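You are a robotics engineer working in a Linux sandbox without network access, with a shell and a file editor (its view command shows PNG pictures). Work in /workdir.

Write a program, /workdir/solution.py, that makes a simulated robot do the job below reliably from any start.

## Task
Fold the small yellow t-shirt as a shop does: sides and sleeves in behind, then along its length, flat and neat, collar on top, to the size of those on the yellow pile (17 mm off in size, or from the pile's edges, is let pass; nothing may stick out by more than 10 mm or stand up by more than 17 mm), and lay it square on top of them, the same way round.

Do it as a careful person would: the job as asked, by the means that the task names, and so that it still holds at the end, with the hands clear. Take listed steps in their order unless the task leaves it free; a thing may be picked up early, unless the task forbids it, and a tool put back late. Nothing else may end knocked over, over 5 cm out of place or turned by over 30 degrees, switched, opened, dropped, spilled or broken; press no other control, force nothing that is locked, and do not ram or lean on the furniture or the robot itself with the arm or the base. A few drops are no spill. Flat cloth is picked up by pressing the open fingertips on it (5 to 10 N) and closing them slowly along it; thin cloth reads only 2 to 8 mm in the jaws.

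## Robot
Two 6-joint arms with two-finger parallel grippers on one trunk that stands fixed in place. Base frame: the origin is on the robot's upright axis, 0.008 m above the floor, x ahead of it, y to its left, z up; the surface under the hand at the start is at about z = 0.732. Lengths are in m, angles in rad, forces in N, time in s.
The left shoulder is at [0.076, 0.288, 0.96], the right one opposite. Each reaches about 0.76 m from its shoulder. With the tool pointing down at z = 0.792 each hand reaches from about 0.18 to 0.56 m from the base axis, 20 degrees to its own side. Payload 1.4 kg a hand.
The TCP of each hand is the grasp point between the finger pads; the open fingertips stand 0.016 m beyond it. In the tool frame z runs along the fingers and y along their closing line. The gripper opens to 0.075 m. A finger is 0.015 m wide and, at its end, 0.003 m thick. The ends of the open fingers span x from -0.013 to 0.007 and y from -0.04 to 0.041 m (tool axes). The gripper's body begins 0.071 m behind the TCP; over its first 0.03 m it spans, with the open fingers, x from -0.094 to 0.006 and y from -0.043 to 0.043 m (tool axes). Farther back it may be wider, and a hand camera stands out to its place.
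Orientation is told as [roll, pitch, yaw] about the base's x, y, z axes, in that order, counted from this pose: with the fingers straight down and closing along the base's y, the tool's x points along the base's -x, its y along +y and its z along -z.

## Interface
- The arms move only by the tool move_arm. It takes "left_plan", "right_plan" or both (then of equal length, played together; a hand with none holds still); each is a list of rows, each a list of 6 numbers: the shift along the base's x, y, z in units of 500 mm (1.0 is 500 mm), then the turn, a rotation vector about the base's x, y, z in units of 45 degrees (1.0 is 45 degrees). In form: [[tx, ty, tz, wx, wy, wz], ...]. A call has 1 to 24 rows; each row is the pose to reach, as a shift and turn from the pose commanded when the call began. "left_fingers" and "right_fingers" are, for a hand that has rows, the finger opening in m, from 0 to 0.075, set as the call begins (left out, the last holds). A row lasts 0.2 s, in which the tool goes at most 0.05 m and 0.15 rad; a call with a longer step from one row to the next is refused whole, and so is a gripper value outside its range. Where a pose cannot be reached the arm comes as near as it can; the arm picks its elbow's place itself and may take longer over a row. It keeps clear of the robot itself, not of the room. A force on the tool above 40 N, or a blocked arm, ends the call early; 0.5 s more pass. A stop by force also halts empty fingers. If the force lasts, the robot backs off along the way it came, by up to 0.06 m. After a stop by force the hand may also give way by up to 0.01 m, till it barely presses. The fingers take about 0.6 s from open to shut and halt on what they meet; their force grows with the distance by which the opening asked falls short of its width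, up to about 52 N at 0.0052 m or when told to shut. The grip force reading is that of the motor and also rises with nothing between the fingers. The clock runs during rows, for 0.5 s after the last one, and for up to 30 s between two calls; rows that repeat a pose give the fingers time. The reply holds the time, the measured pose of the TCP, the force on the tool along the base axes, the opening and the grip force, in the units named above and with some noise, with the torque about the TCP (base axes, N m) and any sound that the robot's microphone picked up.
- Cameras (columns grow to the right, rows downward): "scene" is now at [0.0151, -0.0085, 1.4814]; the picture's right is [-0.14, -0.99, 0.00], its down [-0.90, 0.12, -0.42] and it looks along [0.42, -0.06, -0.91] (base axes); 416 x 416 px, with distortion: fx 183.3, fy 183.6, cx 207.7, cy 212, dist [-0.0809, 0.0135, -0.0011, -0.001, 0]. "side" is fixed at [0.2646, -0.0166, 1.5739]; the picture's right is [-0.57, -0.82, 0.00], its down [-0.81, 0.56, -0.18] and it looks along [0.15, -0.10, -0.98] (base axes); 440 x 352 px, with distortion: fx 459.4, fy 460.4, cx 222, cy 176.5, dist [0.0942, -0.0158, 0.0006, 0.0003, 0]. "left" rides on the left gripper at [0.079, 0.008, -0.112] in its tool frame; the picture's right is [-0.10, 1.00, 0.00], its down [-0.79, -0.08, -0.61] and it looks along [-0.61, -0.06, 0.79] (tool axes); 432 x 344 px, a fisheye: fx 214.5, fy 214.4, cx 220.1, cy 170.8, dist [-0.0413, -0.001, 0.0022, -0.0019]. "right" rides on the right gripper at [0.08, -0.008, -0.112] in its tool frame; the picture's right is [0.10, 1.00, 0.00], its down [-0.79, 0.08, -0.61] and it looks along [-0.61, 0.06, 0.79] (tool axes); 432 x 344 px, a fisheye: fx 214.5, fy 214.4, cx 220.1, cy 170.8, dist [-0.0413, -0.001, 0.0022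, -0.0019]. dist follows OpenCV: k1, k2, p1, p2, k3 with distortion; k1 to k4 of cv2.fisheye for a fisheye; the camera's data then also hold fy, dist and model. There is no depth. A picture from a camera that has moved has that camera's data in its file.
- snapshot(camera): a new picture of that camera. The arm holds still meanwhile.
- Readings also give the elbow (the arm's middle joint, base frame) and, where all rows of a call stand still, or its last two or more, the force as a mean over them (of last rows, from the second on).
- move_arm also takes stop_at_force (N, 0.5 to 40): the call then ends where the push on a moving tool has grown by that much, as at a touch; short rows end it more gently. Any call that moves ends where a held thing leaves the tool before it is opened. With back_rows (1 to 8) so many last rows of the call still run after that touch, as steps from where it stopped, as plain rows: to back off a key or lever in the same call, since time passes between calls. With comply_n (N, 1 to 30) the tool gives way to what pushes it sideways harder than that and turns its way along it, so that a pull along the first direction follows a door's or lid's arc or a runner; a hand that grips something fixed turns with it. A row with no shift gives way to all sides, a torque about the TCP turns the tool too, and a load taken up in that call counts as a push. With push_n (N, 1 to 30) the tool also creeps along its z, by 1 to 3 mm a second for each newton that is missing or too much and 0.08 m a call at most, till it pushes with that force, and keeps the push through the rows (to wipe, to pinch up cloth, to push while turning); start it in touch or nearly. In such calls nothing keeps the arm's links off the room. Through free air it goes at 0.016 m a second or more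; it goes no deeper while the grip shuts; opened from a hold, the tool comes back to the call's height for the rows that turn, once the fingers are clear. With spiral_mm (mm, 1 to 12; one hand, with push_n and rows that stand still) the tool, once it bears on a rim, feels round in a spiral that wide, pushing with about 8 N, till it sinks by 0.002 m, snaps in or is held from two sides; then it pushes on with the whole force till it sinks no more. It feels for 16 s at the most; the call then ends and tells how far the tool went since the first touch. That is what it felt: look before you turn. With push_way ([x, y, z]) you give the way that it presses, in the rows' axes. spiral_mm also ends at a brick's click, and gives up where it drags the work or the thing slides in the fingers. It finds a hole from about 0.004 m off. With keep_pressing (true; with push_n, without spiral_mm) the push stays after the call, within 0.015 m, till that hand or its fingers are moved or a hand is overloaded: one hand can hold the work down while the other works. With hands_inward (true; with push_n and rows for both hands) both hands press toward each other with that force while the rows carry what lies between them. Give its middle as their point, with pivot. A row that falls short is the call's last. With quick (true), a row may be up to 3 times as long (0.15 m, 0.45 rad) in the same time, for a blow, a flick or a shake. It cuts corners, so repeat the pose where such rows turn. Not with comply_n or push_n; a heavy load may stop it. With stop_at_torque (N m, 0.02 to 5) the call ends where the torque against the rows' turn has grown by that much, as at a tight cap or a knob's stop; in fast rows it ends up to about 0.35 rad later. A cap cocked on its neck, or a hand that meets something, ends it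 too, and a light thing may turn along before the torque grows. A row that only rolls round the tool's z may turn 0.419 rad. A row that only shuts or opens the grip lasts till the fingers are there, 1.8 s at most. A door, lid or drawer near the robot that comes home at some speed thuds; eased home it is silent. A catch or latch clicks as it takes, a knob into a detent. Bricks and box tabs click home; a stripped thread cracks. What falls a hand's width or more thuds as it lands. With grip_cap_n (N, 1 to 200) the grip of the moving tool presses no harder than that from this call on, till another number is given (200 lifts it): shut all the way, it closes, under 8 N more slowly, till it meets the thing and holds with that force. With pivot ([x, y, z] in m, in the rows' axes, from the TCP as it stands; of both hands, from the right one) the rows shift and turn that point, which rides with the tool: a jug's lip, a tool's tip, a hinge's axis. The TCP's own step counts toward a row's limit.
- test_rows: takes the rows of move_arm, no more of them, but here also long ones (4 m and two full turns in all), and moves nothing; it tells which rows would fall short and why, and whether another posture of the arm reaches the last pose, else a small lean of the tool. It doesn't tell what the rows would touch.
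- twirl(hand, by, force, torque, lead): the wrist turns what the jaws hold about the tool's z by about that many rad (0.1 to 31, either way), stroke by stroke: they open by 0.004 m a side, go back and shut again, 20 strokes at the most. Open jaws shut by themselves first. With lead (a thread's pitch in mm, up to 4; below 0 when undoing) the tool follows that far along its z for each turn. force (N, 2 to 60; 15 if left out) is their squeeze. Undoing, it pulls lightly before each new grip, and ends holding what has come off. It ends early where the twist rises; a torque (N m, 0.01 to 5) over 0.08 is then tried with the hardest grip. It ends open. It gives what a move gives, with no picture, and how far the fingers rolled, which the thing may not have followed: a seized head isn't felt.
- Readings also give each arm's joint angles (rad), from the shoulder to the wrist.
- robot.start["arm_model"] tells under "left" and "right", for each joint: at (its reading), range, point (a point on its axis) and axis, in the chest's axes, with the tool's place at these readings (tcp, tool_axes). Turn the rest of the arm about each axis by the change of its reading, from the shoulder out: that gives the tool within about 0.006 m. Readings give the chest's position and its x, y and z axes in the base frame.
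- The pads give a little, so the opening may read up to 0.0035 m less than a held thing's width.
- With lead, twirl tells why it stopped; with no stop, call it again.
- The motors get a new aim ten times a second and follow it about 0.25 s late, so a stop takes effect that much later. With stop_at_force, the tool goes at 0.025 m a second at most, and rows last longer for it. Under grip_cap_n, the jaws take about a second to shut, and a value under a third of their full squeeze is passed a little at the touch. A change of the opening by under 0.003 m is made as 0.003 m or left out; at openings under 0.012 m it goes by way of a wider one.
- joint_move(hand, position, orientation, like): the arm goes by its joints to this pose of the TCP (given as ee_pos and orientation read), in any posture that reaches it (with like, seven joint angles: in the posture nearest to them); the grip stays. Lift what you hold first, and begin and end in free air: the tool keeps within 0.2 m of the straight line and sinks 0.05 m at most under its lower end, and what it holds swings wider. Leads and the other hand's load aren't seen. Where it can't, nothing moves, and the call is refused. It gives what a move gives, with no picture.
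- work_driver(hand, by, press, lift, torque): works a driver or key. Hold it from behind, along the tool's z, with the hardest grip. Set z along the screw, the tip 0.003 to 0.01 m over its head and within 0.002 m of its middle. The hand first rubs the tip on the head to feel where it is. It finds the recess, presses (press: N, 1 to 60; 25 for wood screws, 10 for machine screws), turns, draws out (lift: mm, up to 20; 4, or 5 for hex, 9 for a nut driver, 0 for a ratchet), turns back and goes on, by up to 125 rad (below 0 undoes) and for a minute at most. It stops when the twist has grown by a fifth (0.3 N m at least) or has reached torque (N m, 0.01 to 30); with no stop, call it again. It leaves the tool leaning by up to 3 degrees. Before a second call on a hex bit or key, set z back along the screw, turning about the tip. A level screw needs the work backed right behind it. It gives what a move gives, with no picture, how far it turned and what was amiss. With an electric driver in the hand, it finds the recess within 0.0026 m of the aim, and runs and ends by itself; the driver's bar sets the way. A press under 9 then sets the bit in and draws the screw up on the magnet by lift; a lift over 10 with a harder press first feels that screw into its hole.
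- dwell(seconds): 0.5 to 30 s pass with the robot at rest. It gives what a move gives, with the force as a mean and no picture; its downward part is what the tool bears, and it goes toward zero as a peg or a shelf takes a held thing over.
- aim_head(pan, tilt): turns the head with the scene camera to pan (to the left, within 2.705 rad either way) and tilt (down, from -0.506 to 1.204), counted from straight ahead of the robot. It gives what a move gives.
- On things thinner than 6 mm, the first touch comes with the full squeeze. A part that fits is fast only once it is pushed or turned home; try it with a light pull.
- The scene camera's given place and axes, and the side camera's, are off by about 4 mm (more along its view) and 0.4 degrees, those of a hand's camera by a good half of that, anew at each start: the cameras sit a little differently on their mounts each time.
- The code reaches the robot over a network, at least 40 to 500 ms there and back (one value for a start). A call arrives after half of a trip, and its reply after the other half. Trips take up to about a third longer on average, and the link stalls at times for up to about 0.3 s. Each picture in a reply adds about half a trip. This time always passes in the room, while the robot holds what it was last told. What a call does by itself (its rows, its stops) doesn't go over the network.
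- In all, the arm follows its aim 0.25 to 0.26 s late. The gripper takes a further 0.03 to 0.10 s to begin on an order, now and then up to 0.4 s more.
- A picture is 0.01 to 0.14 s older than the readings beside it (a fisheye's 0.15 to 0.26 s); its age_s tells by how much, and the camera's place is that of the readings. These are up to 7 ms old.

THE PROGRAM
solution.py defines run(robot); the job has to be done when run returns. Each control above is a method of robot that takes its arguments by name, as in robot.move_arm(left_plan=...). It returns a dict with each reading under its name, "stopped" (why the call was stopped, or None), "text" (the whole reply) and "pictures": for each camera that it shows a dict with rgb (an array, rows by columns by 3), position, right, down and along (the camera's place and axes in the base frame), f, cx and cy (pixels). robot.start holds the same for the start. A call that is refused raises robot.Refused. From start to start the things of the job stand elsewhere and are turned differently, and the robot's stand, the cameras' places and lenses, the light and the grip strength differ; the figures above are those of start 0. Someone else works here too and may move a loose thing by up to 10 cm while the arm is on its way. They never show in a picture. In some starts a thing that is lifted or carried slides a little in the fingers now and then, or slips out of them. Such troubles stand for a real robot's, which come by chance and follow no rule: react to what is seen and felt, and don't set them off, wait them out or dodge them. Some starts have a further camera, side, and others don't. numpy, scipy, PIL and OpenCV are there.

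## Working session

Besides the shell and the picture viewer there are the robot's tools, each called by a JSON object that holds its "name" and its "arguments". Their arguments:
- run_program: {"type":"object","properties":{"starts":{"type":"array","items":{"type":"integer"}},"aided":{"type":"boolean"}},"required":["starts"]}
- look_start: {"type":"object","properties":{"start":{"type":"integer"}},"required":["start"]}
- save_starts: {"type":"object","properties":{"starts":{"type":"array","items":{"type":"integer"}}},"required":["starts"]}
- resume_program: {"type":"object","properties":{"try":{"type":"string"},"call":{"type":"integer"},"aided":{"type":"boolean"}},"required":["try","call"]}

Start 0 reads:
t: 0.0
left_ee_pos: [0.3241, 0.0816, 0.9442]
left_orientation: [-0.009, -0.004, -0.003]
left_ft_force: [0.5, 0.3, -0.4]
left_moment: [-0.02, 0.0, 0.03]
left_finger_gap: 0.0749
left_finger_force: 0.1
left_joint angles: [0.614, 0.407, 0.0, 1.475, 1.253, 1.566, 0.613]
left_elbow: [0.162, 0.228, 1.2021]
right_ee_pos: [0.3304, -0.2158, 0.9652]
right_orientation: [0.005, 0.0, 0.002]
right_ft_force: [-1.0, 0.4, -0.2]
right_moment: [-0.02, 0.04, -0.02]
right_finger_gap: 0.0749
right_finger_force: 0.1
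right_joint angles: [0.26, 0.204, 0.0, 1.66, 1.278, 1.566, 0.258]
right_elbow: [0.1311, -0.2809, 1.219]
chest position: [-0.0001, -0.0, 0.9601]
chest axes: [[1.0, -0.0002, 0.0], [0.0002, 1.0, 0.0], [0.0, 0.0, 1.0]]
head pan, tilt: [-0.138, 1.136]
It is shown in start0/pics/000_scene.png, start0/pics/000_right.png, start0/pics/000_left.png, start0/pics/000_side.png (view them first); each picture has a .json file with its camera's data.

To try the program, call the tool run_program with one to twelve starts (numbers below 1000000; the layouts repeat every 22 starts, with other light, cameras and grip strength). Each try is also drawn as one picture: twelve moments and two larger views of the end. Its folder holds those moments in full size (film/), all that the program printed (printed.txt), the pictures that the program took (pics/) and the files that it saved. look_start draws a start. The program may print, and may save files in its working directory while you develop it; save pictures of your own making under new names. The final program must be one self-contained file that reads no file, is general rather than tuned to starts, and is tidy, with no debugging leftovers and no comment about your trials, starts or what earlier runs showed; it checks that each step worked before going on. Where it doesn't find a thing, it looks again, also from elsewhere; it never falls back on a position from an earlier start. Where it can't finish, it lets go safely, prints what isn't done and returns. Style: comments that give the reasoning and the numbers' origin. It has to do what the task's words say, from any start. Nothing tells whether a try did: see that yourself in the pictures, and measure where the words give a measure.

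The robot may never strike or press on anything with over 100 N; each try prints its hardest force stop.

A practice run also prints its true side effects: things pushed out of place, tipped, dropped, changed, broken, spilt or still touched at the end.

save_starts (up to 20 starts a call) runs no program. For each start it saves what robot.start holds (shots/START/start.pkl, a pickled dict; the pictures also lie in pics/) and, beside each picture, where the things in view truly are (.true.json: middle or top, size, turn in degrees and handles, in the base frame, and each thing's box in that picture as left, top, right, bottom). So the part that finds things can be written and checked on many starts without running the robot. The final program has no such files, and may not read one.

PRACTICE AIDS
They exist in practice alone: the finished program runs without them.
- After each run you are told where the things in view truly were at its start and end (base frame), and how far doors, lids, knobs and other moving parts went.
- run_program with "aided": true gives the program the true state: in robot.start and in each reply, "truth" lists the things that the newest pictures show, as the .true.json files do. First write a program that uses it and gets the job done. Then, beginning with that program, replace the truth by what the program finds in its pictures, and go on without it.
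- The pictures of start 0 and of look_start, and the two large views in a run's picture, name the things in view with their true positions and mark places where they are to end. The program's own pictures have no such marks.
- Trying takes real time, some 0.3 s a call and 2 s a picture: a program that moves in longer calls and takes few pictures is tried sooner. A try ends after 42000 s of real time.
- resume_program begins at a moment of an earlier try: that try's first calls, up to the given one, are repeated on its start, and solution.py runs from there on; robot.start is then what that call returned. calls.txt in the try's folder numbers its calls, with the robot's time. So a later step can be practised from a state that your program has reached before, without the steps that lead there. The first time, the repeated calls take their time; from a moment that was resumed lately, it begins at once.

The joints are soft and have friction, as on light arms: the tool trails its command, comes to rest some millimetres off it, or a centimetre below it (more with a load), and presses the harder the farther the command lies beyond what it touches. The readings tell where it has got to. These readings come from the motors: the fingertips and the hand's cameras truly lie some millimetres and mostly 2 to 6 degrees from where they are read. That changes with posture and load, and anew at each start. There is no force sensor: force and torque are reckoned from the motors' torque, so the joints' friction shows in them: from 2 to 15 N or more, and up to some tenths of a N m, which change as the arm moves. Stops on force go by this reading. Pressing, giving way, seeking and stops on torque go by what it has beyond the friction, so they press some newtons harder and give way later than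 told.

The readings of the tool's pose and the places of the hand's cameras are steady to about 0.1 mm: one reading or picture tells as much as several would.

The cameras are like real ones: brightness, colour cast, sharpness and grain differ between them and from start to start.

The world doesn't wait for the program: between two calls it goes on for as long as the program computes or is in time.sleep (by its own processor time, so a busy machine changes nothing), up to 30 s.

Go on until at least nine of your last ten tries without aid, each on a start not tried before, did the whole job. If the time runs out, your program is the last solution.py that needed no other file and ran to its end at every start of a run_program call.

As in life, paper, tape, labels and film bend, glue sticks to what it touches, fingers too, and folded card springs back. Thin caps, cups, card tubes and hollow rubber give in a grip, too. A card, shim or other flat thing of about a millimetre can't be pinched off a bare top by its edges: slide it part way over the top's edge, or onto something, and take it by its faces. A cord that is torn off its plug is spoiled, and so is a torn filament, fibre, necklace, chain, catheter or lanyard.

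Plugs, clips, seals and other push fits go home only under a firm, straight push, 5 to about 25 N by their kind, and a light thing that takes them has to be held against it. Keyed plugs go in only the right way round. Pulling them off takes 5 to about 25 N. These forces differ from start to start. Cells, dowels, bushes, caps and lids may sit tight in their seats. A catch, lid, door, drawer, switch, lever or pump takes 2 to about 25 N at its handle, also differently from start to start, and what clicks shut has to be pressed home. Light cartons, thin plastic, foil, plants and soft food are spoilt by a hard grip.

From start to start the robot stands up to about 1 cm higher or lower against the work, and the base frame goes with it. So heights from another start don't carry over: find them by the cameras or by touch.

```bash
cd /workdir && ls -laR . | head -50 && for f in start0/pics/*.json; do echo $f; cat $f; echo; done; nproc; free -g; python3 -c "import cv2, scipy, numpy; print(cv2.__version__, scipy.__version__, numpy.__version__)"
```

```text
.:
total 16
drwxr-xr-x  4 agent agent 4096 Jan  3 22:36 .
drwxr-xr-x 22 root  root  4096 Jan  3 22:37 ..
drwxr-xr-x  2 agent agent 4096 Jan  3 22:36 pics
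drwxr-xr-x  3 agent agent 4096 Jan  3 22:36 start0

./pics:
total 8
drwxr-xr-x 2 agent agent 4096 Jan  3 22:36 .
drwxr-xr-x 4 agent agent 4096 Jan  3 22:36 ..

./start0:
total 12
drwxr-xr-x 3 agent agent 4096 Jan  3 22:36 .
drwxr-xr-x 4 agent agent 4096 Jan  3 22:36 ..
drwxr-xr-x 2 agent agent 4096 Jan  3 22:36 pics

./start0/pics:
total 884
drwxr-xr-x 2 agent agent   4096 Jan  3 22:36 .
drwxr-xr-x 3 agent agent   4096 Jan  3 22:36 ..
-rw-r--r-- 1 agent agent    274 Jan  1  1970 000_left.json
-rw-r--r-- 1 agent agent 211634 Jan  1  1970 000_left.png
-rw-r--r-- 1 agent agent    275 Jan  1  1970 000_right.json
-rw-r--r-- 1 agent agent 213253 Jan  1  1970 000_right.png
-rw-r--r-- 1 agent agent    278 Jan  1  1970 000_scene.json
-rw-r--r-- 1 agent agent 213971 Jan  1  1970 000_scene.png
-rw-r--r-- 1 agent agent    274 Jan  1  1970 000_side.json
-rw-r--r-- 1 agent agent 231085 Jan  1  1970 000_side.png
start0/pics/000_left.json
{"position": [0.2447, 0.092, 1.0572], "right": [0.0996, 0.995, -0.008], "down": [0.7865, -0.0738, 0.6131], "along": [0.6095, -0.0674, -0.7899], "f": 214.5, "cx": 220.1, "cy": 170.8, "fy": 214.4, "dist": [-0.0413, -0.001, 0.0022, -0.0019], "model": "fisheye", "age_s": 0.201}
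start0/pics/000_right.json
{"position": [0.2499, -0.2239, 1.0774], "right": [-0.1008, 0.9949, 0.0048], "down": [0.7878, 0.0768, 0.6111], "along": [0.6076, 0.0655, -0.7915], "f": 214.5, "cx": 220.1, "cy": 170.8, "fy": 214.4, "dist": [-0.0413, -0.001, 0.0022, -0.0019], "model": "fisheye", "age_s": 0.23}
start0/pics/000_scene.json
{"position": [0.0151, -0.0085, 1.4814], "right": [-0.1378, -0.9905, 0.0], "down": [-0.8987, 0.125, -0.4204], "along": [0.4164, -0.0579, -0.9073], "f": 183.3, "cx": 207.7, "cy": 212.0, "fy": 183.6, "dist": [-0.0809, 0.0135, -0.0011, -0.001, 0], "model": "radial", "age_s": 0.021}
start0/pics/000_side.json
{"position": [0.2646, -0.0166, 1.5739], "right": [-0.5681, -0.8229, 0.0], "down": [-0.81, 0.5592, -0.1766], "along": [0.1453, -0.1003, -0.9843], "f": 459.4, "cx": 222.0, "cy": 176.5, "fy": 460.4, "dist": [0.0942, -0.0158, 0.0006, 0.0003, 0], "model": "radial", "age_s": 0.1}
2
               total        used        free      shared  buff/cache   available
Mem:               3           0           3           0           0           3
Swap:              0           0           0
4.12.0 1.16.1 2.3.5
```

View /workdir/start0/pics/000_scene.png

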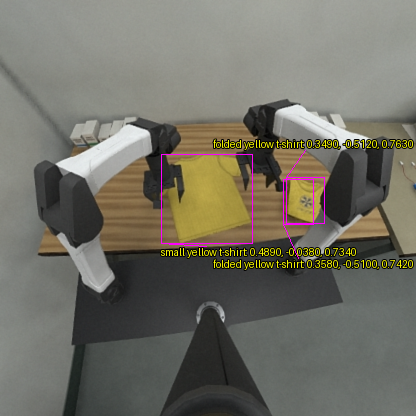

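View /workdir/start0/pics/000_side.png

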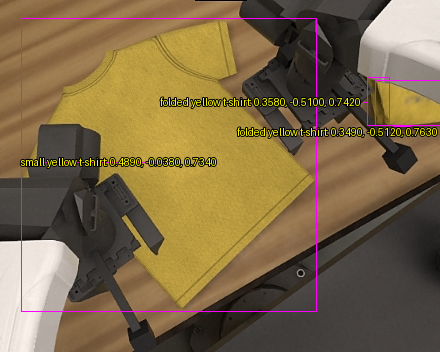

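View /workdir/start0/pics/000_left.png

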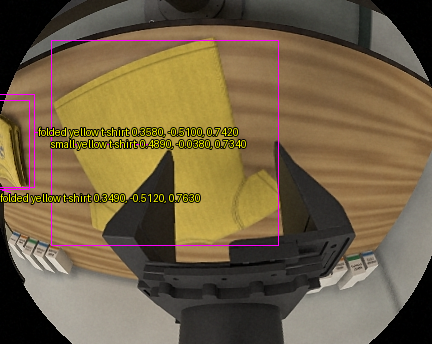

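View /workdir/start0/pics/000_right.png

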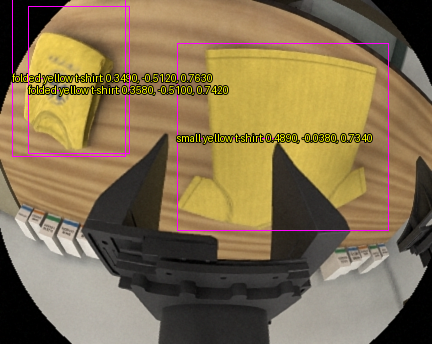

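{"name": "save_starts", "arguments": {"starts": [0,1,2,3,4,5,6,7,8,9,10,11,12,13,14,15,16,17,18,19]}}

```text
shots/0: start.pkl, pics/000_scene.true.json, pics/000_right.true.json, pics/000_left.true.json, pics/000_side.true.json
shots/1: start.pkl, pics/000_scene.true.json, pics/000_right.true.json, pics/000_left.true.json, pics/000_side.true.json
shots/2: start.pkl, pics/000_scene.true.json, pics/000_right.true.json, pics/000_left.true.json, pics/000_side.true.json
shots/3: start.pkl, pics/000_scene.true.json, pics/000_right.true.json, pics/000_left.true.json, pics/000_side.true.json
shots/4: start.pkl, pics/000_scene.true.json, pics/000_right.true.json, pics/000_left.true.json, pics/000_side.true.json
shots/5: start.pkl, pics/000_scene.true.json, pics/000_right.true.json, pics/000_left.true.json, pics/000_side.true.json
shots/6: start.pkl, pics/000_scene.true.json, pics/000_right.true.json, pics/000_left.true.json, pics/000_side.true.json
shots/7: start.pkl, pics/000_scene.true.json, pics/000_right.true.json, pics/000_left.true.json, pics/000_side.true.json
shots/8: start.pkl, pics/000_scene.true.json, pics/000_right.true.json, pics/000_left.true.json, pics/000_side.true.json
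shots/9: start.pkl, pics/000_scene.true.json, pics/000_right.true.json, pics/000_left.true.json, pics/000_side.true.json
shots/10: start.pkl, pics/000_scene.true.json, pics/000_right.true.json, pics/000_left.true.json, pics/000_side.true.json
shots/11: start.pkl, pics/000_scene.true.json, pics/000_right.true.json, pics/000_left.true.json, pics/000_side.true.json
shots/12: start.pkl, pics/000_scene.true.json, pics/000_right.true.json, pics/000_left.true.json, pics/000_side.true.json
shots/13: start.pkl, pics/000_scene.true.json, pics/000_right.true.json, pics/000_left.true.json, pics/000_side.true.json
shots/14: start.pkl, pics/000_scene.true.json, pics/000_right.true.json, pics/000_left.true.json, pics/000_side.true.json
shots/15: start.pkl, pics/000_scene.true.json, pics/000_right.true.json, pics/000_left.true.json, pics/000_side.true.json
shots/16: start.pkl, pics/000_scene.true.json, pics/000_right.true.json, pics/000_left.true.json, pics/000_side.true.json
shots/17: start.pkl, pics/000_scene.true.json, pics/000_right.true.json, pics/000_left.true.json, pics/000_side.true.json
shots/18: start.pkl, pics/000_scene.true.json, pics/000_right.true.json, pics/000_left.true.json, pics/000_side.true.json
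shots/19: start.pkl, pics/000_scene.true.json, pics/000_right.true.json, pics/000_left.true.json, pics/000_side.true.json
```

{"name": "save_starts", "arguments": {"starts": [20,21,22,23]}}

```text
shots/20: start.pkl, pics/000_scene.true.json, pics/000_right.true.json, pics/000_left.true.json, pics/000_side.true.json
shots/21: start.pkl, pics/000_scene.true.json, pics/000_right.true.json, pics/000_left.true.json, pics/000_side.true.json
shots/22: start.pkl, pics/000_scene.true.json, pics/000_right.true.json, pics/000_left.true.json, pics/000_side.true.json
shots/23: start.pkl, pics/000_scene.true.json, pics/000_right.true.json, pics/000_left.true.json, pics/000_side.true.json
```

```bash
cd /workdir && ls shots/0 shots/0/pics; for f in shots/0/pics/*.true.json; do echo $f; cat $f; echo; done; python3 -c "
import pickle
d=pickle.load(open('shots/0/start.pkl','rb'))
for k,v in d.items():
    if k=='pictures':
        for c,p in v.items(): print(c,{a:(b.shape if a=='rgb' else b) for a,b in p.items()})
    else: print(k,repr(v))
"
```

```text
shots/0:
pics
start.pkl

shots/0/pics:
000_left.json
000_left.png
000_left.true.json
000_right.json
000_right.png
000_right.true.json
000_scene.json
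000_scene.png
000_scene.true.json
000_side.json
000_side.png
000_side.true.json
shots/0/pics/000_left.true.json
{"time_s": 0.0, "things": [{"name": "small yellow t-shirt", "centre": [0.489, -0.038, 0.734], "corners": [[0.235, 0.092, 0.734], [0.285, -0.237, 0.733], [0.641, -0.27, 0.735], [0.564, 0.229, 0.735]], "top_z": 0.74, "own_corners": [[0.285, -0.237, 0.733], [0.235, 0.092, 0.734], [0.564, 0.229, 0.735], [0.641, -0.27, 0.735]], "lies_open": 1.0, "neck": [0.689, -0.007, 0.733], "box": [51, 40, 278, 245]}, {"name": "folded yellow t-shirt", "centre": [0.349, -0.512, 0.763], "size": [0.189, 0.229, 0.021], "yaw": -117.0, "tilt": 0, "foot_top_z": [0.752, 0.773], "box": [-9, 100, 29, 189]}, {"name": "folded yellow t-shirt", "centre": [0.358, -0.51, 0.742], "size": [0.189, 0.229, 0.021], "yaw": -119.0, "tilt": 0, "foot_top_z": [0.729, 0.754], "box": [-10, 94, 34, 187]}]}
shots/0/pics/000_right.true.json
{"time_s": 0.0, "things": [{"name": "small yellow t-shirt", "centre": [0.489, -0.038, 0.734], "corners": [[0.235, 0.092, 0.734], [0.285, -0.237, 0.733], [0.641, -0.27, 0.735], [0.564, 0.229, 0.735]], "top_z": 0.74, "own_corners": [[0.285, -0.237, 0.733], [0.235, 0.092, 0.734], [0.564, 0.229, 0.735], [0.641, -0.27, 0.735]], "lies_open": 1.0, "neck": [0.689, -0.007, 0.733], "box": [177, 43, 388, 230]}, {"name": "folded yellow t-shirt", "centre": [0.349, -0.512, 0.763], "size": [0.189, 0.229, 0.021], "yaw": -117.0, "tilt": 0, "foot_top_z": [0.752, 0.773], "box": [12, -1, 125, 156]}, {"name": "folded yellow t-shirt", "centre": [0.358, -0.51, 0.742], "size": [0.189, 0.229, 0.021], "yaw": -119.0, "tilt": 0, "foot_top_z": [0.729, 0.754], "box": [28, 6, 129, 153]}]}
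shots/0/pics/000_scene.true.json
{"time_s": 0.0, "things": [{"name": "small yellow t-shirt", "centre": [0.489, -0.038, 0.734], "corners": [[0.235, 0.092, 0.734], [0.285, -0.237, 0.733], [0.641, -0.27, 0.735], [0.564, 0.229, 0.735]], "top_z": 0.74, "own_corners": [[0.285, -0.237, 0.733], [0.235, 0.092, 0.734], [0.564, 0.229, 0.735], [0.641, -0.27, 0.735]], "lies_open": 1.0, "neck": [0.689, -0.007, 0.733], "box": [161, 154, 252, 243]}, {"name": "folded yellow t-shirt", "centre": [0.349, -0.512, 0.763], "size": [0.189, 0.229, 0.021], "yaw": -117.0, "tilt": 0, "foot_top_z": [0.752, 0.773], "box": [286, 177, 324, 223]}, {"name": "folded yellow t-shirt", "centre": [0.358, -0.51, 0.742], "size": [0.189, 0.229, 0.021], "yaw": -119.0, "tilt": 0, "foot_top_z": [0.729, 0.754], "box": [283, 179, 313, 224]}]}
shots/0/pics/000_side.true.json
{"time_s": 0.0, "things": [{"name": "small yellow t-shirt", "centre": [0.489, -0.038, 0.734], "corners": [[0.235, 0.092, 0.734], [0.285, -0.237, 0.733], [0.641, -0.27, 0.735], [0.564, 0.229, 0.735]], "top_z": 0.74, "own_corners": [[0.285, -0.237, 0.733], [0.235, 0.092, 0.734], [0.564, 0.229, 0.735], [0.641, -0.27, 0.735]], "lies_open": 1.0, "neck": [0.689, -0.007, 0.733], "box": [21, 18, 316, 311]}, {"name": "folded yellow t-shirt", "centre": [0.349, -0.512, 0.763], "size": [0.189, 0.229, 0.021], "yaw": -117.0, "tilt": 0, "foot_top_z": [0.752, 0.773], "box": [375, 80, 445, 125]}, {"name": "folded yellow t-shirt", "centre": [0.358, -0.51, 0.742], "size": [0.189, 0.229, 0.021], "yaw": -119.0, "tilt": 0, "foot_top_z": [0.729, 0.754], "box": [367, 77, 389, 125]}]}
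stopped None
text 't: 0.0\nleft_ee_pos: [0.3241, 0.0816, 0.9442]\nleft_orientation: [-0.009, -0.004, -0.003]\nleft_ft_force: [0.5, 0.3, -0.4]\nleft_moment: [-0.02, 0.0, 0.03]\nleft_finger_gap: 0.0749\nleft_finger_force: 0.1\nleft_joint angles: [0.614, 0.407, 0.0, 1.475, 1.253, 1.566, 0.613]\nleft_elbow: [0.162, 0.228, 1.2021]\nright_ee_pos: [0.3304, -0.2158, 0.9652]\nright_orientation: [0.005, 0.0, 0.002]\nright_ft_force: [-1.0, 0.4, -0.2]\nright_moment: [-0.02, 0.04, -0.02]\nright_finger_gap: 0.0749\nright_finger_force: 0.1\nright_joint angles: [0.26, 0.204, 0.0, 1.66, 1.278, 1.566, 0.258]\nright_elbow: [0.1311, -0.2809, 1.219]\nchest position: [-0.0001, -0.0, 0.9601]\nchest axes: [[1.0, -0.0002, 0.0], [0.0002, 1.0, 0.0], [0.0, 0.0, 1.0]]\nhead pan, tilt: [-0.138, 1.136]'
t 0.0
left_ee_pos [0.3241, 0.0816, 0.9442]
left_orientation [-0.009, -0.004, -0.003]
left_ft_force [0.5, 0.3, -0.4]
left_moment [-0.02, 0.0, 0.03]
left_finger_gap 0.0749
left_finger_force 0.1
left_joint angles [0.614, 0.407, 0.0, 1.475, 1.253, 1.566, 0.613]
left_elbow [0.162, 0.228, 1.2021]
right_ee_pos [0.3304, -0.2158, 0.9652]
right_orientation [0.005, 0.0, 0.002]
right_ft_force [-1.0, 0.4, -0.2]
right_moment [-0.02, 0.04, -0.02]
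right_finger_gap 0.0749
right_finger_force 0.1
right_joint angles [0.26, 0.204, 0.0, 1.66, 1.278, 1.566, 0.258]
right_elbow [0.1311, -0.2809, 1.219]
chest position [-0.0001, -0.0, 0.9601]
chest axes [[1.0, -0.0002, 0.0], [0.0002, 1.0, 0.0], [0.0, 0.0, 1.0]]
head pan, tilt [-0.138, 1.136]
scene {'position': array([ 0.0151, -0.0085,  1.4814]), 'right': array([-0.1378, -0.9905,  0.    ]), 'down': array([-0.8987,  0.125 , -0.4204]), 'along': array([ 0.4164, -0.0579, -0.9073]), 'f': 183.3, 'cx': 207.7, 'cy': 212.0, 'fy': 183.6, 'dist': array([-0.0809,  0.0135, -0.0011, -0.001 ,  0.    ]), 'model': 'radial', 'age_s': 0.021, 'rgb': (416, 416, 3)}
right {'position': array([ 0.2499, -0.2239,  1.0774]), 'right': array([-0.1008,  0.9949,  0.0048]), 'down': array([0.7878, 0.0768, 0.6111]), 'along': array([ 0.6076,  0.0655, -0.7915]), 'f': 214.5, 'cx': 220.1, 'cy': 170.8, 'fy': 214.4, 'dist': array([-0.0413, -0.001 ,  0.0022, -0.0019]), 'model': 'fisheye', 'age_s': 0.23, 'rgb': (344, 432, 3)}
left {'position': array([0.2447, 0.092 , 1.0572]), 'right': array([ 0.0996,  0.995 , -0.008 ]), 'down': array([ 0.7865, -0.0738,  0.6131]), 'along': array([ 0.6095, -0.0674, -0.7899]), 'f': 214.5, 'cx': 220.1, 'cy': 170.8, 'fy': 214.4, 'dist': array([-0.0413, -0.001 ,  0.0022, -0.0019]), 'model': 'fisheye', 'age_s': 0.201, 'rgb': (344, 432, 3)}
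side {'position': array([ 0.2646, -0.0166,  1.5739]), 'right': array([-0.5681, -0.8229,  0.    ]), 'down': array([-0.81  ,  0.5592, -0.1766]), 'along': array([ 0.1453, -0.1003, -0.9843]), 'f': 459.4, 'cx': 222.0, 'cy': 176.5, 'fy': 460.4, 'dist': array([ 0.0942, -0.0158,  0.0006,  0.0003,  0.    ]), 'model': 'radial', 'age_s': 0.1, 'rgb': (352, 440, 3)}
arm_model {'left': {'at': [0.6147, 0.40701, 0.0, 1.47411, 1.25384, 1.56591, 0.61191], 'range': [[-2.58309, 3.01942], [-1.53589, 2.05949], [0.0, 0.0], [0.03491, 3.05433], [-1.53589, 1.53589], [0.03491, 3.10669], [-2.05949, 2.05949]], 'point': [[0.06, 0.3, -0.0409], [0.0763, 0.2884, 0.0], [0.0763, 0.2884, 0.0], [0.1617, 0.2282, 0.2424], [0.3672, 0.0831, 0.2248], [0.3999, 0.06, 0.1511], [0.3678, 0.0825, 0.1155]], 'axis': [[0.0, 0.0, -1.0], [0.5767, 0.8169, 0.0], [0.0, 0.0, 0.0], [0.5767, 0.8169, 0.0], [0.5767, 0.8169, 0.0], [0.8169, -0.5767, 0.0067], [-0.0027, 0.0079, 1.0]], 'slides': [False, False, False, False, False, False, False], 'tcp': [0.3241, 0.0816, -0.0156], 'tool_axes': [[-1.0, 0.0028, -0.0027], [0.0028, 1.0, -0.0079], [0.0027, -0.0079, -1.0]]}, 'right': {'at': [0.2604, 0.20351, 0.0, 1.65894, 1.27758, 1.56643, 0.25779], 'range': [[-2.58309, 3.01942], [-1.53589, 2.05949], [0.0, 0.0], [0.03491, 3.05433], [-1.53589, 1.53589], [0.03491, 3.10669], [-2.05949, 2.05949]], 'point': [[0.06, -0.3, -0.0409], [0.0793, -0.2948, 0.0], [0.0793, -0.2948, 0.0], [0.1309, -0.2811, 0.2586], [0.3743, -0.2162, 0.2456], [0.4126, -0.2061, 0.1716], [0.3744, -0.2161, 0.1363]], 'axis': [[0.0, 0.0, 1.0], [-0.2575, 0.9663, 0.0], [0.0, 0.0, 0.0], [-0.2575, 0.9663, 0.0], [-0.2575, 0.9663, 0.0], [-0.9663, -0.2575, -0.0015], [0.0003, 0.0047, -1.0]], 'slides': [False, False, False, False, False, False, False], 'tcp': [0.3305, -0.2156, 0.0052], 'tool_axes':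 [[-1.0, -0.0026, -0.0003], [-0.0026, 1.0, 0.0047], [0.0003, 0.0047, -1.0]]}}
```

```bash
cd /workdir && python3 -c "
import json,pickle,numpy as np
from PIL import Image
ims=[]
for s in range(24):
    t=json.load(open(f'shots/{s}/pics/000_scene.true.json'))
    d=pickle.load(open(f'shots/{s}/start.pkl','rb'))
    print(s, list(d['pictures']), d['left_ee_pos'],d['right_ee_pos'])
    th=t if isinstance(t,list) else t.get('things',t)
    for o in th: print('   ',o)
    ims.append(d['pictures']['scene']['rgb'])
for k in range(2):
    a=ims[k*12:k*12+12]
    Image.fromarray(np.vstack([np.hstack(a[i*4:i*4+4]) for i in range(3)])).save(f'/tmp/m{k}.png')
"
```

```text
0 ['scene', 'right', 'left', 'side'] [0.3241, 0.0816, 0.9442] [0.3304, -0.2158, 0.9652]
    {'name': 'small yellow t-shirt', 'centre': [0.489, -0.038, 0.734], 'corners': [[0.235, 0.092, 0.734], [0.285, -0.237, 0.733], [0.641, -0.27, 0.735], [0.564, 0.229, 0.735]], 'top_z': 0.74, 'own_corners': [[0.285, -0.237, 0.733], [0.235, 0.092, 0.734], [0.564, 0.229, 0.735], [0.641, -0.27, 0.735]], 'lies_open': 1.0, 'neck': [0.689, -0.007, 0.733], 'box': [161, 154, 252, 243]}
    {'name': 'folded yellow t-shirt', 'centre': [0.349, -0.512, 0.763], 'size': [0.189, 0.229, 0.021], 'yaw': -117.0, 'tilt': 0, 'foot_top_z': [0.752, 0.773], 'box': [286, 177, 324, 223]}
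    {'name': 'folded yellow t-shirt', 'centre': [0.358, -0.51, 0.742], 'size': [0.189, 0.229, 0.021], 'yaw': -119.0, 'tilt': 0, 'foot_top_z': [0.729, 0.754], 'box': [283, 179, 313, 224]}
1 ['scene', 'right', 'left', 'side'] [0.3477, 0.2494, 0.9749] [0.2733, -0.0206, 0.9437]
    {'name': 'small yellow t-shirt', 'centre': [0.501, 0.154, 0.733], 'corners': [[0.296, -0.044, 0.733], [0.651, -0.079, 0.734], [0.578, 0.42, 0.734], [0.248, 0.285, 0.733]], 'top_z': 0.739, 'own_corners': [[0.296, -0.044, 0.733], [0.248, 0.285, 0.733], [0.578, 0.42, 0.734], [0.651, -0.079, 0.734]], 'lies_open': 1.0, 'neck': [0.702, 0.183, 0.733], 'box': [158, 150, 259, 254]}
    {'name': 'folded yellow t-shirt', 'centre': [0.5, -0.231, 0.762], 'size': [0.189, 0.229, 0.021], 'yaw': -101.0, 'tilt': 0, 'foot_top_z': [0.752, 0.773], 'box': [285, 199, 338, 252]}
    {'name': 'folded yellow t-shirt', 'centre': [0.508, -0.226, 0.741], 'size': [0.189, 0.229, 0.021], 'yaw': -104.0, 'tilt': 0, 'foot_top_z': [0.729, 0.754], 'box': [285, 199, 324, 252]}
2 ['scene', 'right', 'left', 'side'] [0.2982, 0.152, 0.9807] [0.3522, -0.1786, 0.9483]
    {'name': 'small yellow t-shirt', 'centre': [0.496, 0.045, 0.738], 'corners': [[0.252, -0.105, 0.738], [0.592, -0.215, 0.739], [0.628, 0.288, 0.739], [0.276, 0.227, 0.738]], 'top_z': 0.744, 'own_corners': [[0.252, -0.105, 0.738], [0.276, 0.227, 0.738], [0.628, 0.288, 0.739], [0.592, -0.215, 0.739]], 'lies_open': 1.0, 'neck': [0.698, 0.03, 0.737], 'box': [140, 139, 253, 237]}
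    {'name': 'folded yellow t-shirt', 'centre': [0.414, -0.427, 0.767], 'size': [0.189, 0.229, 0.021], 'yaw': -99.0, 'tilt': 0, 'foot_top_z': [0.757, 0.777], 'box': [288, 165, 337, 217]}
    {'name': 'folded yellow t-shirt', 'centre': [0.424, -0.427, 0.746], 'size': [0.189, 0.229, 0.021], 'yaw': -101.0, 'tilt': 0, 'foot_top_z': [0.733, 0.758], 'box': [286, 172, 331, 218]}
3 ['scene', 'right', 'left', 'side'] [0.2628, 0.0777, 1.0173] [0.3597, -0.1619, 0.9538]
    {'name': 'small yellow t-shirt', 'centre': [0.476, 0.031, 0.744], 'corners': [[0.247, 0.202, 0.743], [0.241, -0.131, 0.743], [0.586, -0.223, 0.744], [0.595, 0.281, 0.744]], 'top_z': 0.749, 'own_corners': [[0.241, -0.131, 0.743], [0.247, 0.202, 0.743], [0.595, 0.281, 0.744], [0.586, -0.223, 0.744]], 'lies_open': 1.0, 'neck': [0.678, 0.028, 0.743], 'box': [183, 141, 294, 239]}
    {'name': 'folded yellow t-shirt', 'centre': [0.375, -0.425, 0.772], 'size': [0.189, 0.229, 0.021], 'yaw': -81.0, 'tilt': 0, 'foot_top_z': [0.762, 0.783], 'box': [315, 203, 360, 259]}
    {'name': 'folded yellow t-shirt', 'centre': [0.386, -0.413, 0.751], 'size': [0.189, 0.229, 0.021], 'yaw': -83.0, 'tilt': 0, 'foot_top_z': [0.739, 0.764], 'box': [311, 203, 342, 258]}
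4 ['scene', 'right', 'left', 'side'] [0.27, 0.0446, 0.9552] [0.3281, -0.2177, 0.9549]
    {'name': 'small yellow t-shirt', 'centre': [0.431, -0.02, 0.745], 'corners': [[0.203, 0.151, 0.744], [0.196, -0.182, 0.744], [0.54, -0.275, 0.745], [0.55, 0.229, 0.744]], 'top_z': 0.751, 'own_corners': [[0.196, -0.182, 0.744], [0.203, 0.151, 0.744], [0.55, 0.229, 0.744], [0.54, -0.275, 0.745]], 'lies_open': 1.0, 'neck': [0.634, -0.025, 0.744], 'box': [139, 149, 262, 252]}
    {'name': 'folded yellow t-shirt', 'centre': [0.369, -0.49, 0.773], 'size': [0.189, 0.229, 0.021], 'yaw': -87.0, 'tilt': 0, 'foot_top_z': [0.763, 0.784], 'box': [295, 168, 351, 220]}
    {'name': 'folded yellow t-shirt', 'centre': [0.381, -0.483, 0.752], 'size': [0.189, 0.229, 0.021], 'yaw': -90.0, 'tilt': 0, 'foot_top_z': [0.74, 0.765], 'box': [294, 173, 344, 221]}
5 ['scene', 'right', 'left', 'side'] [0.2671, 0.0595, 1.0024] [0.3344, -0.209, 0.9566]
    {'name': 'small yellow t-shirt', 'centre': [0.449, -0.039, 0.747], 'corners': [[0.226, 0.139, 0.746], [0.208, -0.193, 0.746], [0.55, -0.297, 0.747], [0.576, 0.207, 0.747]], 'top_z': 0.752, 'own_corners': [[0.208, -0.193, 0.746], [0.226, 0.139, 0.746], [0.576, 0.207, 0.747], [0.55, -0.297, 0.747]], 'lies_open': 1.0, 'neck': [0.651, -0.05, 0.746], 'box': [154, 156, 273, 272]}
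    {'name': 'folded yellow t-shirt', 'centre': [0.436, -0.504, 0.775], 'size': [0.189, 0.229, 0.021], 'yaw': -74.0, 'tilt': 0, 'foot_top_z': [0.765, 0.786], 'box': [307, 167, 371, 226]}
    {'name': 'folded yellow t-shirt', 'centre': [0.446, -0.493, 0.754], 'size': [0.189, 0.229, 0.021], 'yaw': -77.0, 'tilt': 0, 'foot_top_z': [0.742, 0.767], 'box': [304, 185, 340, 227]}
6 ['scene', 'right', 'left', 'side'] [0.3395, 0.2788, 0.9472] [0.2705, -0.038, 0.9469]
    {'name': 'small yellow t-shirt', 'centre': [0.57, 0.146, 0.737], 'corners': [[0.315, 0.274, 0.737], [0.367, -0.055, 0.736], [0.722, -0.085, 0.737], [0.643, 0.413, 0.737]], 'top_z': 0.743, 'own_corners': [[0.367, -0.055, 0.736], [0.315, 0.274, 0.737], [0.643, 0.413, 0.737], [0.722, -0.085, 0.737]], 'lies_open': 1.0, 'neck': [0.77, 0.178, 0.736], 'box': [169, 142, 259, 235]}
7 ['scene', 'right', 'left', 'side'] [0.3171, 0.2332, 0.9561] [0.2692, -0.045, 0.9557]
    {'name': 'small yellow t-shirt', 'centre': [0.46, 0.137, 0.745], 'corners': [[0.234, -0.038, 0.745], [0.584, -0.11, 0.746], [0.564, 0.394, 0.746], [0.221, 0.295, 0.745]], 'top_z': 0.751, 'own_corners': [[0.234, -0.038, 0.745], [0.221, 0.295, 0.745], [0.564, 0.394, 0.746], [0.584, -0.11, 0.746]], 'lies_open': 1.0, 'neck': [0.662, 0.145, 0.745], 'box': [144, 148, 230, 235]}
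    {'name': 'folded yellow t-shirt', 'centre': [0.431, -0.325, 0.774], 'size': [0.189, 0.229, 0.021], 'yaw': -55.0, 'tilt': 0, 'foot_top_z': [0.764, 0.785], 'box': [265, 174, 321, 224]}
    {'name': 'folded yellow t-shirt', 'centre': [0.437, -0.315, 0.753], 'size': [0.189, 0.229, 0.021], 'yaw': -57.0, 'tilt': 0, 'foot_top_z': [0.741, 0.766], 'box': [262, 176, 293, 226]}
8 ['scene', 'right', 'left', 'side'] [0.358, 0.1661, 0.9559] [0.2624, -0.0735, 0.9763]
    {'name': 'small yellow t-shirt', 'centre': [0.475, 0.029, 0.746], 'corners': [[0.26, 0.217, 0.746], [0.229, -0.115, 0.745], [0.566, -0.232, 0.746], [0.612, 0.27, 0.747]], 'top_z': 0.752, 'own_corners': [[0.229, -0.115, 0.745], [0.26, 0.217, 0.746], [0.612, 0.27, 0.747], [0.566, -0.232, 0.746]], 'lies_open': 1.0, 'neck': [0.677, 0.011, 0.745], 'box': [159, 138, 279, 242]}
    {'name': 'folded yellow t-shirt', 'centre': [0.346, -0.423, 0.775], 'size': [0.189, 0.229, 0.021], 'yaw': -86.0, 'tilt': 0, 'foot_top_z': [0.764, 0.785], 'box': [305, 190, 358, 246]}
    {'name': 'folded yellow t-shirt', 'centre': [0.358, -0.412, 0.753], 'size': [0.189, 0.229, 0.021], 'yaw': -88.0, 'tilt': 0, 'foot_top_z': [0.741, 0.766], 'box': [302, 191, 328, 246]}
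9 ['scene', 'right', 'left', 'side'] [0.3474, 0.1893, 0.9477] [0.303, -0.1388, 1.0063]
    {'name': 'small yellow t-shirt', 'centre': [0.408, 0.053, 0.738], 'corners': [[0.183, 0.227, 0.737], [0.171, -0.105, 0.737], [0.513, -0.203, 0.738], [0.532, 0.301, 0.738]], 'top_z': 0.745, 'own_corners': [[0.171, -0.105, 0.737], [0.183, 0.227, 0.737], [0.532, 0.301, 0.738], [0.513, -0.203, 0.738]], 'lies_open': 1.0, 'neck': [0.611, 0.045, 0.737], 'box': [156, 146, 284, 254]}
    {'name': 'folded yellow t-shirt', 'centre': [0.388, -0.402, 0.766], 'size': [0.189, 0.229, 0.021], 'yaw': -98.0, 'tilt': 0, 'foot_top_z': [0.756, 0.777], 'box': [310, 185, 362, 248]}
    {'name': 'folded yellow t-shirt', 'centre': [0.398, -0.404, 0.745], 'size': [0.189, 0.229, 0.021], 'yaw': -101.0, 'tilt': 0, 'foot_top_z': [0.733, 0.758], 'box': [306, 189, 351, 248]}
10 ['scene', 'right', 'left', 'side'] [0.3583, 0.2406, 0.9506] [0.2713, -0.0301, 0.9512]
    {'name': 'small yellow t-shirt', 'centre': [0.538, 0.174, 0.741], 'corners': [[0.258, 0.227, 0.741], [0.399, -0.075, 0.74], [0.749, -0.006, 0.741], [0.535, 0.451, 0.741]], 'top_z': 0.747, 'own_corners': [[0.399, -0.075, 0.74], [0.258, 0.227, 0.741], [0.535, 0.451, 0.741], [0.749, -0.006, 0.741]], 'lies_open': 1.0, 'neck': [0.722, 0.26, 0.74], 'box': [174, 147, 264, 226]}
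    {'name': 'folded yellow t-shirt', 'centre': [0.432, -0.294, 0.77], 'size': [0.189, 0.229, 0.021], 'yaw': -81.0, 'tilt': 0, 'foot_top_z': [0.759, 0.78], 'box': [296, 208, 340, 264]}
    {'name': 'folded yellow t-shirt', 'centre': [0.441, -0.29, 0.748], 'size': [0.189, 0.229, 0.021], 'yaw': -83.0, 'tilt': 0, 'foot_top_z': [0.736, 0.761], 'box': [292, 208, 330, 264]}
11 ['scene', 'right', 'left', 'side'] [0.2717, 0.0352, 0.9456] [0.3296, -0.2184, 0.9454]
    {'name': 'small yellow t-shirt', 'centre': [0.441, -0.026, 0.735], 'corners': [[0.211, 0.142, 0.735], [0.208, -0.191, 0.735], [0.554, -0.279, 0.736], [0.558, 0.225, 0.736]], 'top_z': 0.741, 'own_corners': [[0.208, -0.191, 0.735], [0.211, 0.142, 0.735], [0.558, 0.225, 0.736], [0.554, -0.279, 0.736]], 'lies_open': 1.0, 'neck': [0.644, -0.028, 0.735], 'box': [135, 145, 271, 260]}
    {'name': 'folded yellow t-shirt', 'centre': [0.302, -0.443, 0.764], 'size': [0.189, 0.229, 0.021], 'yaw': -85.0, 'tilt': 0, 'foot_top_z': [0.754, 0.775], 'box': [298, 187, 358, 251]}
    {'name': 'folded yellow t-shirt', 'centre': [0.314, -0.433, 0.743], 'size': [0.189, 0.229, 0.021], 'yaw': -88.0, 'tilt': 0, 'foot_top_z': [0.731, 0.755], 'box': [295, 191, 320, 251]}
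12 ['scene', 'right', 'left', 'side'] [0.2721, 0.0301, 0.9481] [0.3428, -0.299, 0.9481]
    {'name': 'small yellow t-shirt', 'centre': [0.52, -0.101, 0.738], 'corners': [[0.292, 0.07, 0.738], [0.285, -0.263, 0.738], [0.629, -0.355, 0.738], [0.64, 0.149, 0.739]], 'top_z': 0.745, 'own_corners': [[0.285, -0.263, 0.738], [0.292, 0.07, 0.738], [0.64, 0.149, 0.739], [0.629, -0.355, 0.738]], 'lies_open': 1.0, 'neck': [0.723, -0.105, 0.737], 'box': [164, 133, 282, 232]}
    {'name': 'folded yellow t-shirt', 'centre': [0.384, -0.537, 0.767], 'size': [0.189, 0.229, 0.021], 'yaw': -82.0, 'tilt': 0, 'foot_top_z': [0.757, 0.777], 'box': [316, 169, 371, 225]}
    {'name': 'folded yellow t-shirt', 'centre': [0.394, -0.53, 0.746], 'size': [0.189, 0.229, 0.021], 'yaw': -85.0, 'tilt': 0, 'foot_top_z': [0.733, 0.758], 'box': [309, 178, 365, 226]}
13 ['scene', 'right', 'left', 'side'] [0.2702, 0.035, 0.961] [0.3199, -0.232, 1.0202]
    {'name': 'small yellow t-shirt', 'centre': [0.483, -0.062, 0.75], 'corners': [[0.211, -0.15, 0.75], [0.515, -0.337, 0.751], [0.669, 0.144, 0.751], [0.313, 0.167, 0.75]], 'top_z': 0.756, 'own_corners': [[0.211, -0.15, 0.75], [0.313, 0.167, 0.75], [0.669, 0.144, 0.751], [0.515, -0.337, 0.751]], 'lies_open': 1.0, 'neck': [0.676, -0.124, 0.75], 'box': [142, 150, 253, 244]}
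    {'name': 'folded yellow t-shirt', 'centre': [0.396, -0.555, 0.779], 'size': [0.189, 0.229, 0.021], 'yaw': -128.0, 'tilt': 0, 'foot_top_z': [0.769, 0.79], 'box': [285, 157, 324, 205]}
    {'name': 'folded yellow t-shirt', 'centre': [0.405, -0.553, 0.758], 'size': [0.189, 0.229, 0.021], 'yaw': -131.0, 'tilt': 0, 'foot_top_z': [0.746, 0.77], 'box': [282, 167, 315, 207]}
14 ['scene', 'right', 'left', 'side'] [0.3249, 0.0751, 0.9514] [0.3152, -0.2376, 0.9513]
    {'name': 'small yellow t-shirt', 'centre': [0.523, -0.033, 0.741], 'corners': [[0.269, 0.098, 0.741], [0.318, -0.232, 0.74], [0.673, -0.266, 0.741], [0.599, 0.233, 0.742]], 'top_z': 0.749, 'own_corners': [[0.318, -0.232, 0.74], [0.269, 0.098, 0.741], [0.599, 0.233, 0.742], [0.673, -0.266, 0.741]], 'lies_open': 1.0, 'neck': [0.723, -0.003, 0.74], 'box': [133, 145, 254, 244]}
    {'name': 'folded yellow t-shirt', 'centre': [0.543, -0.463, 0.77], 'size': [0.189, 0.229, 0.021], 'yaw': -81.0, 'tilt': 0, 'foot_top_z': [0.759, 0.78], 'box': [290, 146, 324, 190]}
    {'name': 'folded yellow t-shirt', 'centre': [0.554, -0.451, 0.748], 'size': [0.189, 0.229, 0.021], 'yaw': -84.0, 'tilt': 0, 'foot_top_z': [0.736, 0.761], 'box': [280, 184, 318, 191]}
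15 ['scene', 'right', 'left', 'side'] [0.272, 0.0314, 0.9832] [0.3082, -0.2454, 1.0267]
    {'name': 'small yellow t-shirt', 'centre': [0.507, -0.111, 0.736], 'corners': [[0.31, 0.096, 0.735], [0.248, -0.232, 0.735], [0.572, -0.381, 0.736], [0.667, 0.115, 0.736]], 'top_z': 0.741, 'own_corners': [[0.248, -0.232, 0.735], [0.31, 0.096, 0.735], [0.667, 0.115, 0.736], [0.572, -0.381, 0.736]], 'lies_open': 1.0, 'neck': [0.706, -0.149, 0.735], 'box': [170, 161, 257, 241]}
    {'name': 'folded yellow t-shirt', 'centre': [0.356, -0.585, 0.764], 'size': [0.189, 0.229, 0.021], 'yaw': -126.0, 'tilt': 0, 'foot_top_z': [0.754, 0.775], 'box': [291, 182, 334, 228]}
    {'name': 'folded yellow t-shirt', 'centre': [0.365, -0.582, 0.743], 'size': [0.189, 0.229, 0.021], 'yaw': -129.0, 'tilt': 0, 'foot_top_z': [0.731, 0.756], 'box': [287, 183, 322, 228]}
16 ['scene', 'right', 'left', 'side'] [0.3423, 0.1958, 0.9704] [0.3199, -0.0952, 0.9767]
    {'name': 'small yellow t-shirt', 'centre': [0.437, 0.082, 0.738], 'corners': [[0.175, -0.031, 0.738], [0.495, -0.189, 0.739], [0.603, 0.304, 0.739], [0.246, 0.295, 0.738]], 'top_z': 0.744, 'own_corners': [[0.175, -0.031, 0.738], [0.246, 0.295, 0.738], [0.603, 0.304, 0.739], [0.495, -0.189, 0.739]], 'lies_open': 1.0, 'neck': [0.635, 0.039, 0.737], 'box': [144, 135, 279, 243]}
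    {'name': 'folded yellow t-shirt', 'centre': [0.365, -0.341, 0.767], 'size': [0.189, 0.229, 0.021], 'yaw': -96.0, 'tilt': 0, 'foot_top_z': [0.757, 0.777], 'box': [292, 182, 343, 244]}
    {'name': 'folded yellow t-shirt', 'centre': [0.375, -0.345, 0.746], 'size': [0.189, 0.229, 0.021], 'yaw': -99.0, 'tilt': 0, 'foot_top_z': [0.733, 0.758], 'box': [288, 184, 329, 244]}
17 ['scene', 'right', 'left', 'side'] [0.3604, 0.1631, 0.9536] [0.2642, -0.0723, 1.0101]
    {'name': 'small yellow t-shirt', 'centre': [0.464, 0.092, 0.744], 'corners': [[0.219, -0.055, 0.743], [0.557, -0.17, 0.744], [0.6, 0.333, 0.744], [0.247, 0.277, 0.743]], 'top_z': 0.749, 'own_corners': [[0.219, -0.055, 0.743], [0.247, 0.277, 0.743], [0.6, 0.333, 0.744], [0.557, -0.17, 0.744]], 'lies_open': 1.0, 'neck': [0.666, 0.074, 0.743], 'box': [166, 144, 274, 244]}
    {'name': 'folded yellow t-shirt', 'centre': [0.488, -0.368, 0.772], 'size': [0.189, 0.229, 0.021], 'yaw': -89.0, 'tilt': 0, 'foot_top_z': [0.762, 0.783], 'box': [310, 179, 353, 233]}
    {'name': 'folded yellow t-shirt', 'centre': [0.498, -0.367, 0.751], 'size': [0.189, 0.229, 0.021], 'yaw': -91.0, 'tilt': 0, 'foot_top_z': [0.739, 0.764], 'box': [306, 181, 345, 233]}
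18 ['scene', 'right', 'left', 'side'] [0.3066, 0.1317, 0.9559] [0.2555, -0.0955, 1.0114]
    {'name': 'small yellow t-shirt', 'centre': [0.495, 0.086, 0.746], 'corners': [[0.239, 0.212, 0.746], [0.294, -0.116, 0.745], [0.65, -0.144, 0.746], [0.566, 0.354, 0.747]], 'top_z': 0.753, 'own_corners': [[0.294, -0.116, 0.745], [0.239, 0.212, 0.746], [0.566, 0.354, 0.747], [0.65, -0.144, 0.746]], 'lies_open': 1.0, 'neck': [0.695, 0.12, 0.745], 'box': [156, 132, 287, 240]}
    {'name': 'folded yellow t-shirt', 'centre': [0.407, -0.403, 0.775], 'size': [0.189, 0.229, 0.021], 'yaw': -73.0, 'tilt': 0, 'foot_top_z': [0.764, 0.785], 'box': [327, 195, 393, 259]}
    {'name': 'folded yellow t-shirt', 'centre': [0.417, -0.391, 0.753], 'size': [0.189, 0.229, 0.021], 'yaw': -75.0, 'tilt': 0, 'foot_top_z': [0.741, 0.766], 'box': [323, 198, 346, 258]}
19 ['scene', 'right', 'left', 'side'] [0.3233, 0.0844, 0.9546] [0.2519, -0.104, 1.0153]
    {'name': 'small yellow t-shirt', 'centre': [0.449, -0.004, 0.744], 'corners': [[0.229, 0.178, 0.744], [0.207, -0.155, 0.743], [0.546, -0.263, 0.744], [0.58, 0.24, 0.744]], 'top_z': 0.751, 'own_corners': [[0.207, -0.155, 0.743], [0.229, 0.178, 0.744], [0.58, 0.24, 0.744], [0.546, -0.263, 0.744]], 'lies_open': 1.0, 'neck': [0.651, -0.017, 0.743], 'box': [170, 129, 272, 243]}
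20 ['scene', 'right', 'left', 'side'] [0.3701, 0.2699, 0.9499] [0.2703, -0.0418, 0.9496]
    {'name': 'small yellow t-shirt', 'centre': [0.46, 0.221, 0.74], 'corners': [[0.242, 0.037, 0.739], [0.594, -0.021, 0.74], [0.555, 0.482, 0.74], [0.217, 0.369, 0.739]], 'top_z': 0.746, 'own_corners': [[0.242, 0.037, 0.739], [0.217, 0.369, 0.739], [0.555, 0.482, 0.74], [0.594, -0.021, 0.74]], 'lies_open': 1.0, 'neck': [0.662, 0.237, 0.739], 'box': [153, 137, 282, 243]}
    {'name': 'folded yellow t-shirt', 'centre': [0.497, -0.31, 0.768], 'size': [0.189, 0.229, 0.021], 'yaw': -80.0, 'tilt': 0, 'foot_top_z': [0.758, 0.779], 'box': [323, 193, 371, 255]}
    {'name': 'folded yellow t-shirt', 'centre': [0.507, -0.305, 0.747], 'size': [0.189, 0.229, 0.021], 'yaw': -83.0, 'tilt': 0, 'foot_top_z': [0.735, 0.76], 'box': [318, 194, 361, 255]}
21 ['scene', 'right', 'left', 'side'] [0.2993, 0.1471, 1.0142] [0.3166, -0.1068, 0.9665]
    {'name': 'small yellow t-shirt', 'centre': [0.482, 0.057, 0.733], 'corners': [[0.211, -0.032, 0.733], [0.516, -0.218, 0.734], [0.667, 0.264, 0.734], [0.311, 0.286, 0.733]], 'top_z': 0.739, 'own_corners': [[0.211, -0.032, 0.733], [0.311, 0.286, 0.733], [0.667, 0.264, 0.734], [0.516, -0.218, 0.734]], 'lies_open': 1.0, 'neck': [0.675, -0.004, 0.733], 'box': [152, 146, 267, 242]}
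    {'name': 'folded yellow t-shirt', 'centre': [0.343, -0.442, 0.762], 'size': [0.189, 0.229, 0.021], 'yaw': -98.0, 'tilt': 0, 'foot_top_z': [0.752, 0.773], 'box': [303, 194, 343, 246]}
    {'name': 'folded yellow t-shirt', 'centre': [0.353, -0.441, 0.741], 'size': [0.189, 0.229, 0.021], 'yaw': -101.0, 'tilt': 0, 'foot_top_z': [0.729, 0.754], 'box': [298, 195, 327, 247]}
22 ['scene', 'right', 'left', 'side'] [0.3245, 0.0795, 0.9451] [0.3301, -0.2163, 0.987]
    {'name': 'small yellow t-shirt', 'centre': [0.489, -0.038, 0.735], 'corners': [[0.235, 0.092, 0.734], [0.285, -0.237, 0.734], [0.641, -0.27, 0.735], [0.564, 0.229, 0.735]], 'top_z': 0.74, 'own_corners': [[0.285, -0.237, 0.734], [0.235, 0.092, 0.734], [0.564, 0.229, 0.735], [0.641, -0.27, 0.735]], 'lies_open': 1.0, 'neck': [0.689, -0.007, 0.734], 'box': [191, 134, 297, 230]}
    {'name': 'folded yellow t-shirt', 'centre': [0.349, -0.512, 0.763], 'size': [0.189, 0.229, 0.021], 'yaw': -117.0, 'tilt': 0, 'foot_top_z': [0.753, 0.774], 'box': [328, 196, 386, 257]}
    {'name': 'folded yellow t-shirt', 'centre': [0.358, -0.51, 0.742], 'size': [0.189, 0.229, 0.021], 'yaw': -119.0, 'tilt': 0, 'foot_top_z': [0.73, 0.755], 'box': [324, 203, 358, 257]}
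23 ['scene', 'right', 'left', 'side'] [0.2954, 0.264, 1.0272] [0.2733, -0.0208, 0.9469]
    {'name': 'small yellow t-shirt', 'centre': [0.501, 0.154, 0.737], 'corners': [[0.296, -0.044, 0.736], [0.651, -0.079, 0.737], [0.578, 0.42, 0.737], [0.248, 0.285, 0.737]], 'top_z': 0.742, 'own_corners': [[0.296, -0.044, 0.736], [0.248, 0.285, 0.737], [0.578, 0.42, 0.737], [0.651, -0.079, 0.737]], 'lies_open': 1.0, 'neck': [0.702, 0.183, 0.736], 'box': [157, 154, 253, 254]}
    {'name': 'folded yellow t-shirt', 'centre': [0.5, -0.231, 0.766], 'size': [0.189, 0.229, 0.021], 'yaw': -101.0, 'tilt': 0, 'foot_top_z': [0.755, 0.776], 'box': [281, 197, 332, 248]}
    {'name': 'folded yellow t-shirt', 'centre': [0.508, -0.226, 0.745], 'size': [0.189, 0.229, 0.021], 'yaw': -104.0, 'tilt': 0, 'foot_top_z': [0.732, 0.757], 'box': [281, 196, 318, 248]}
```

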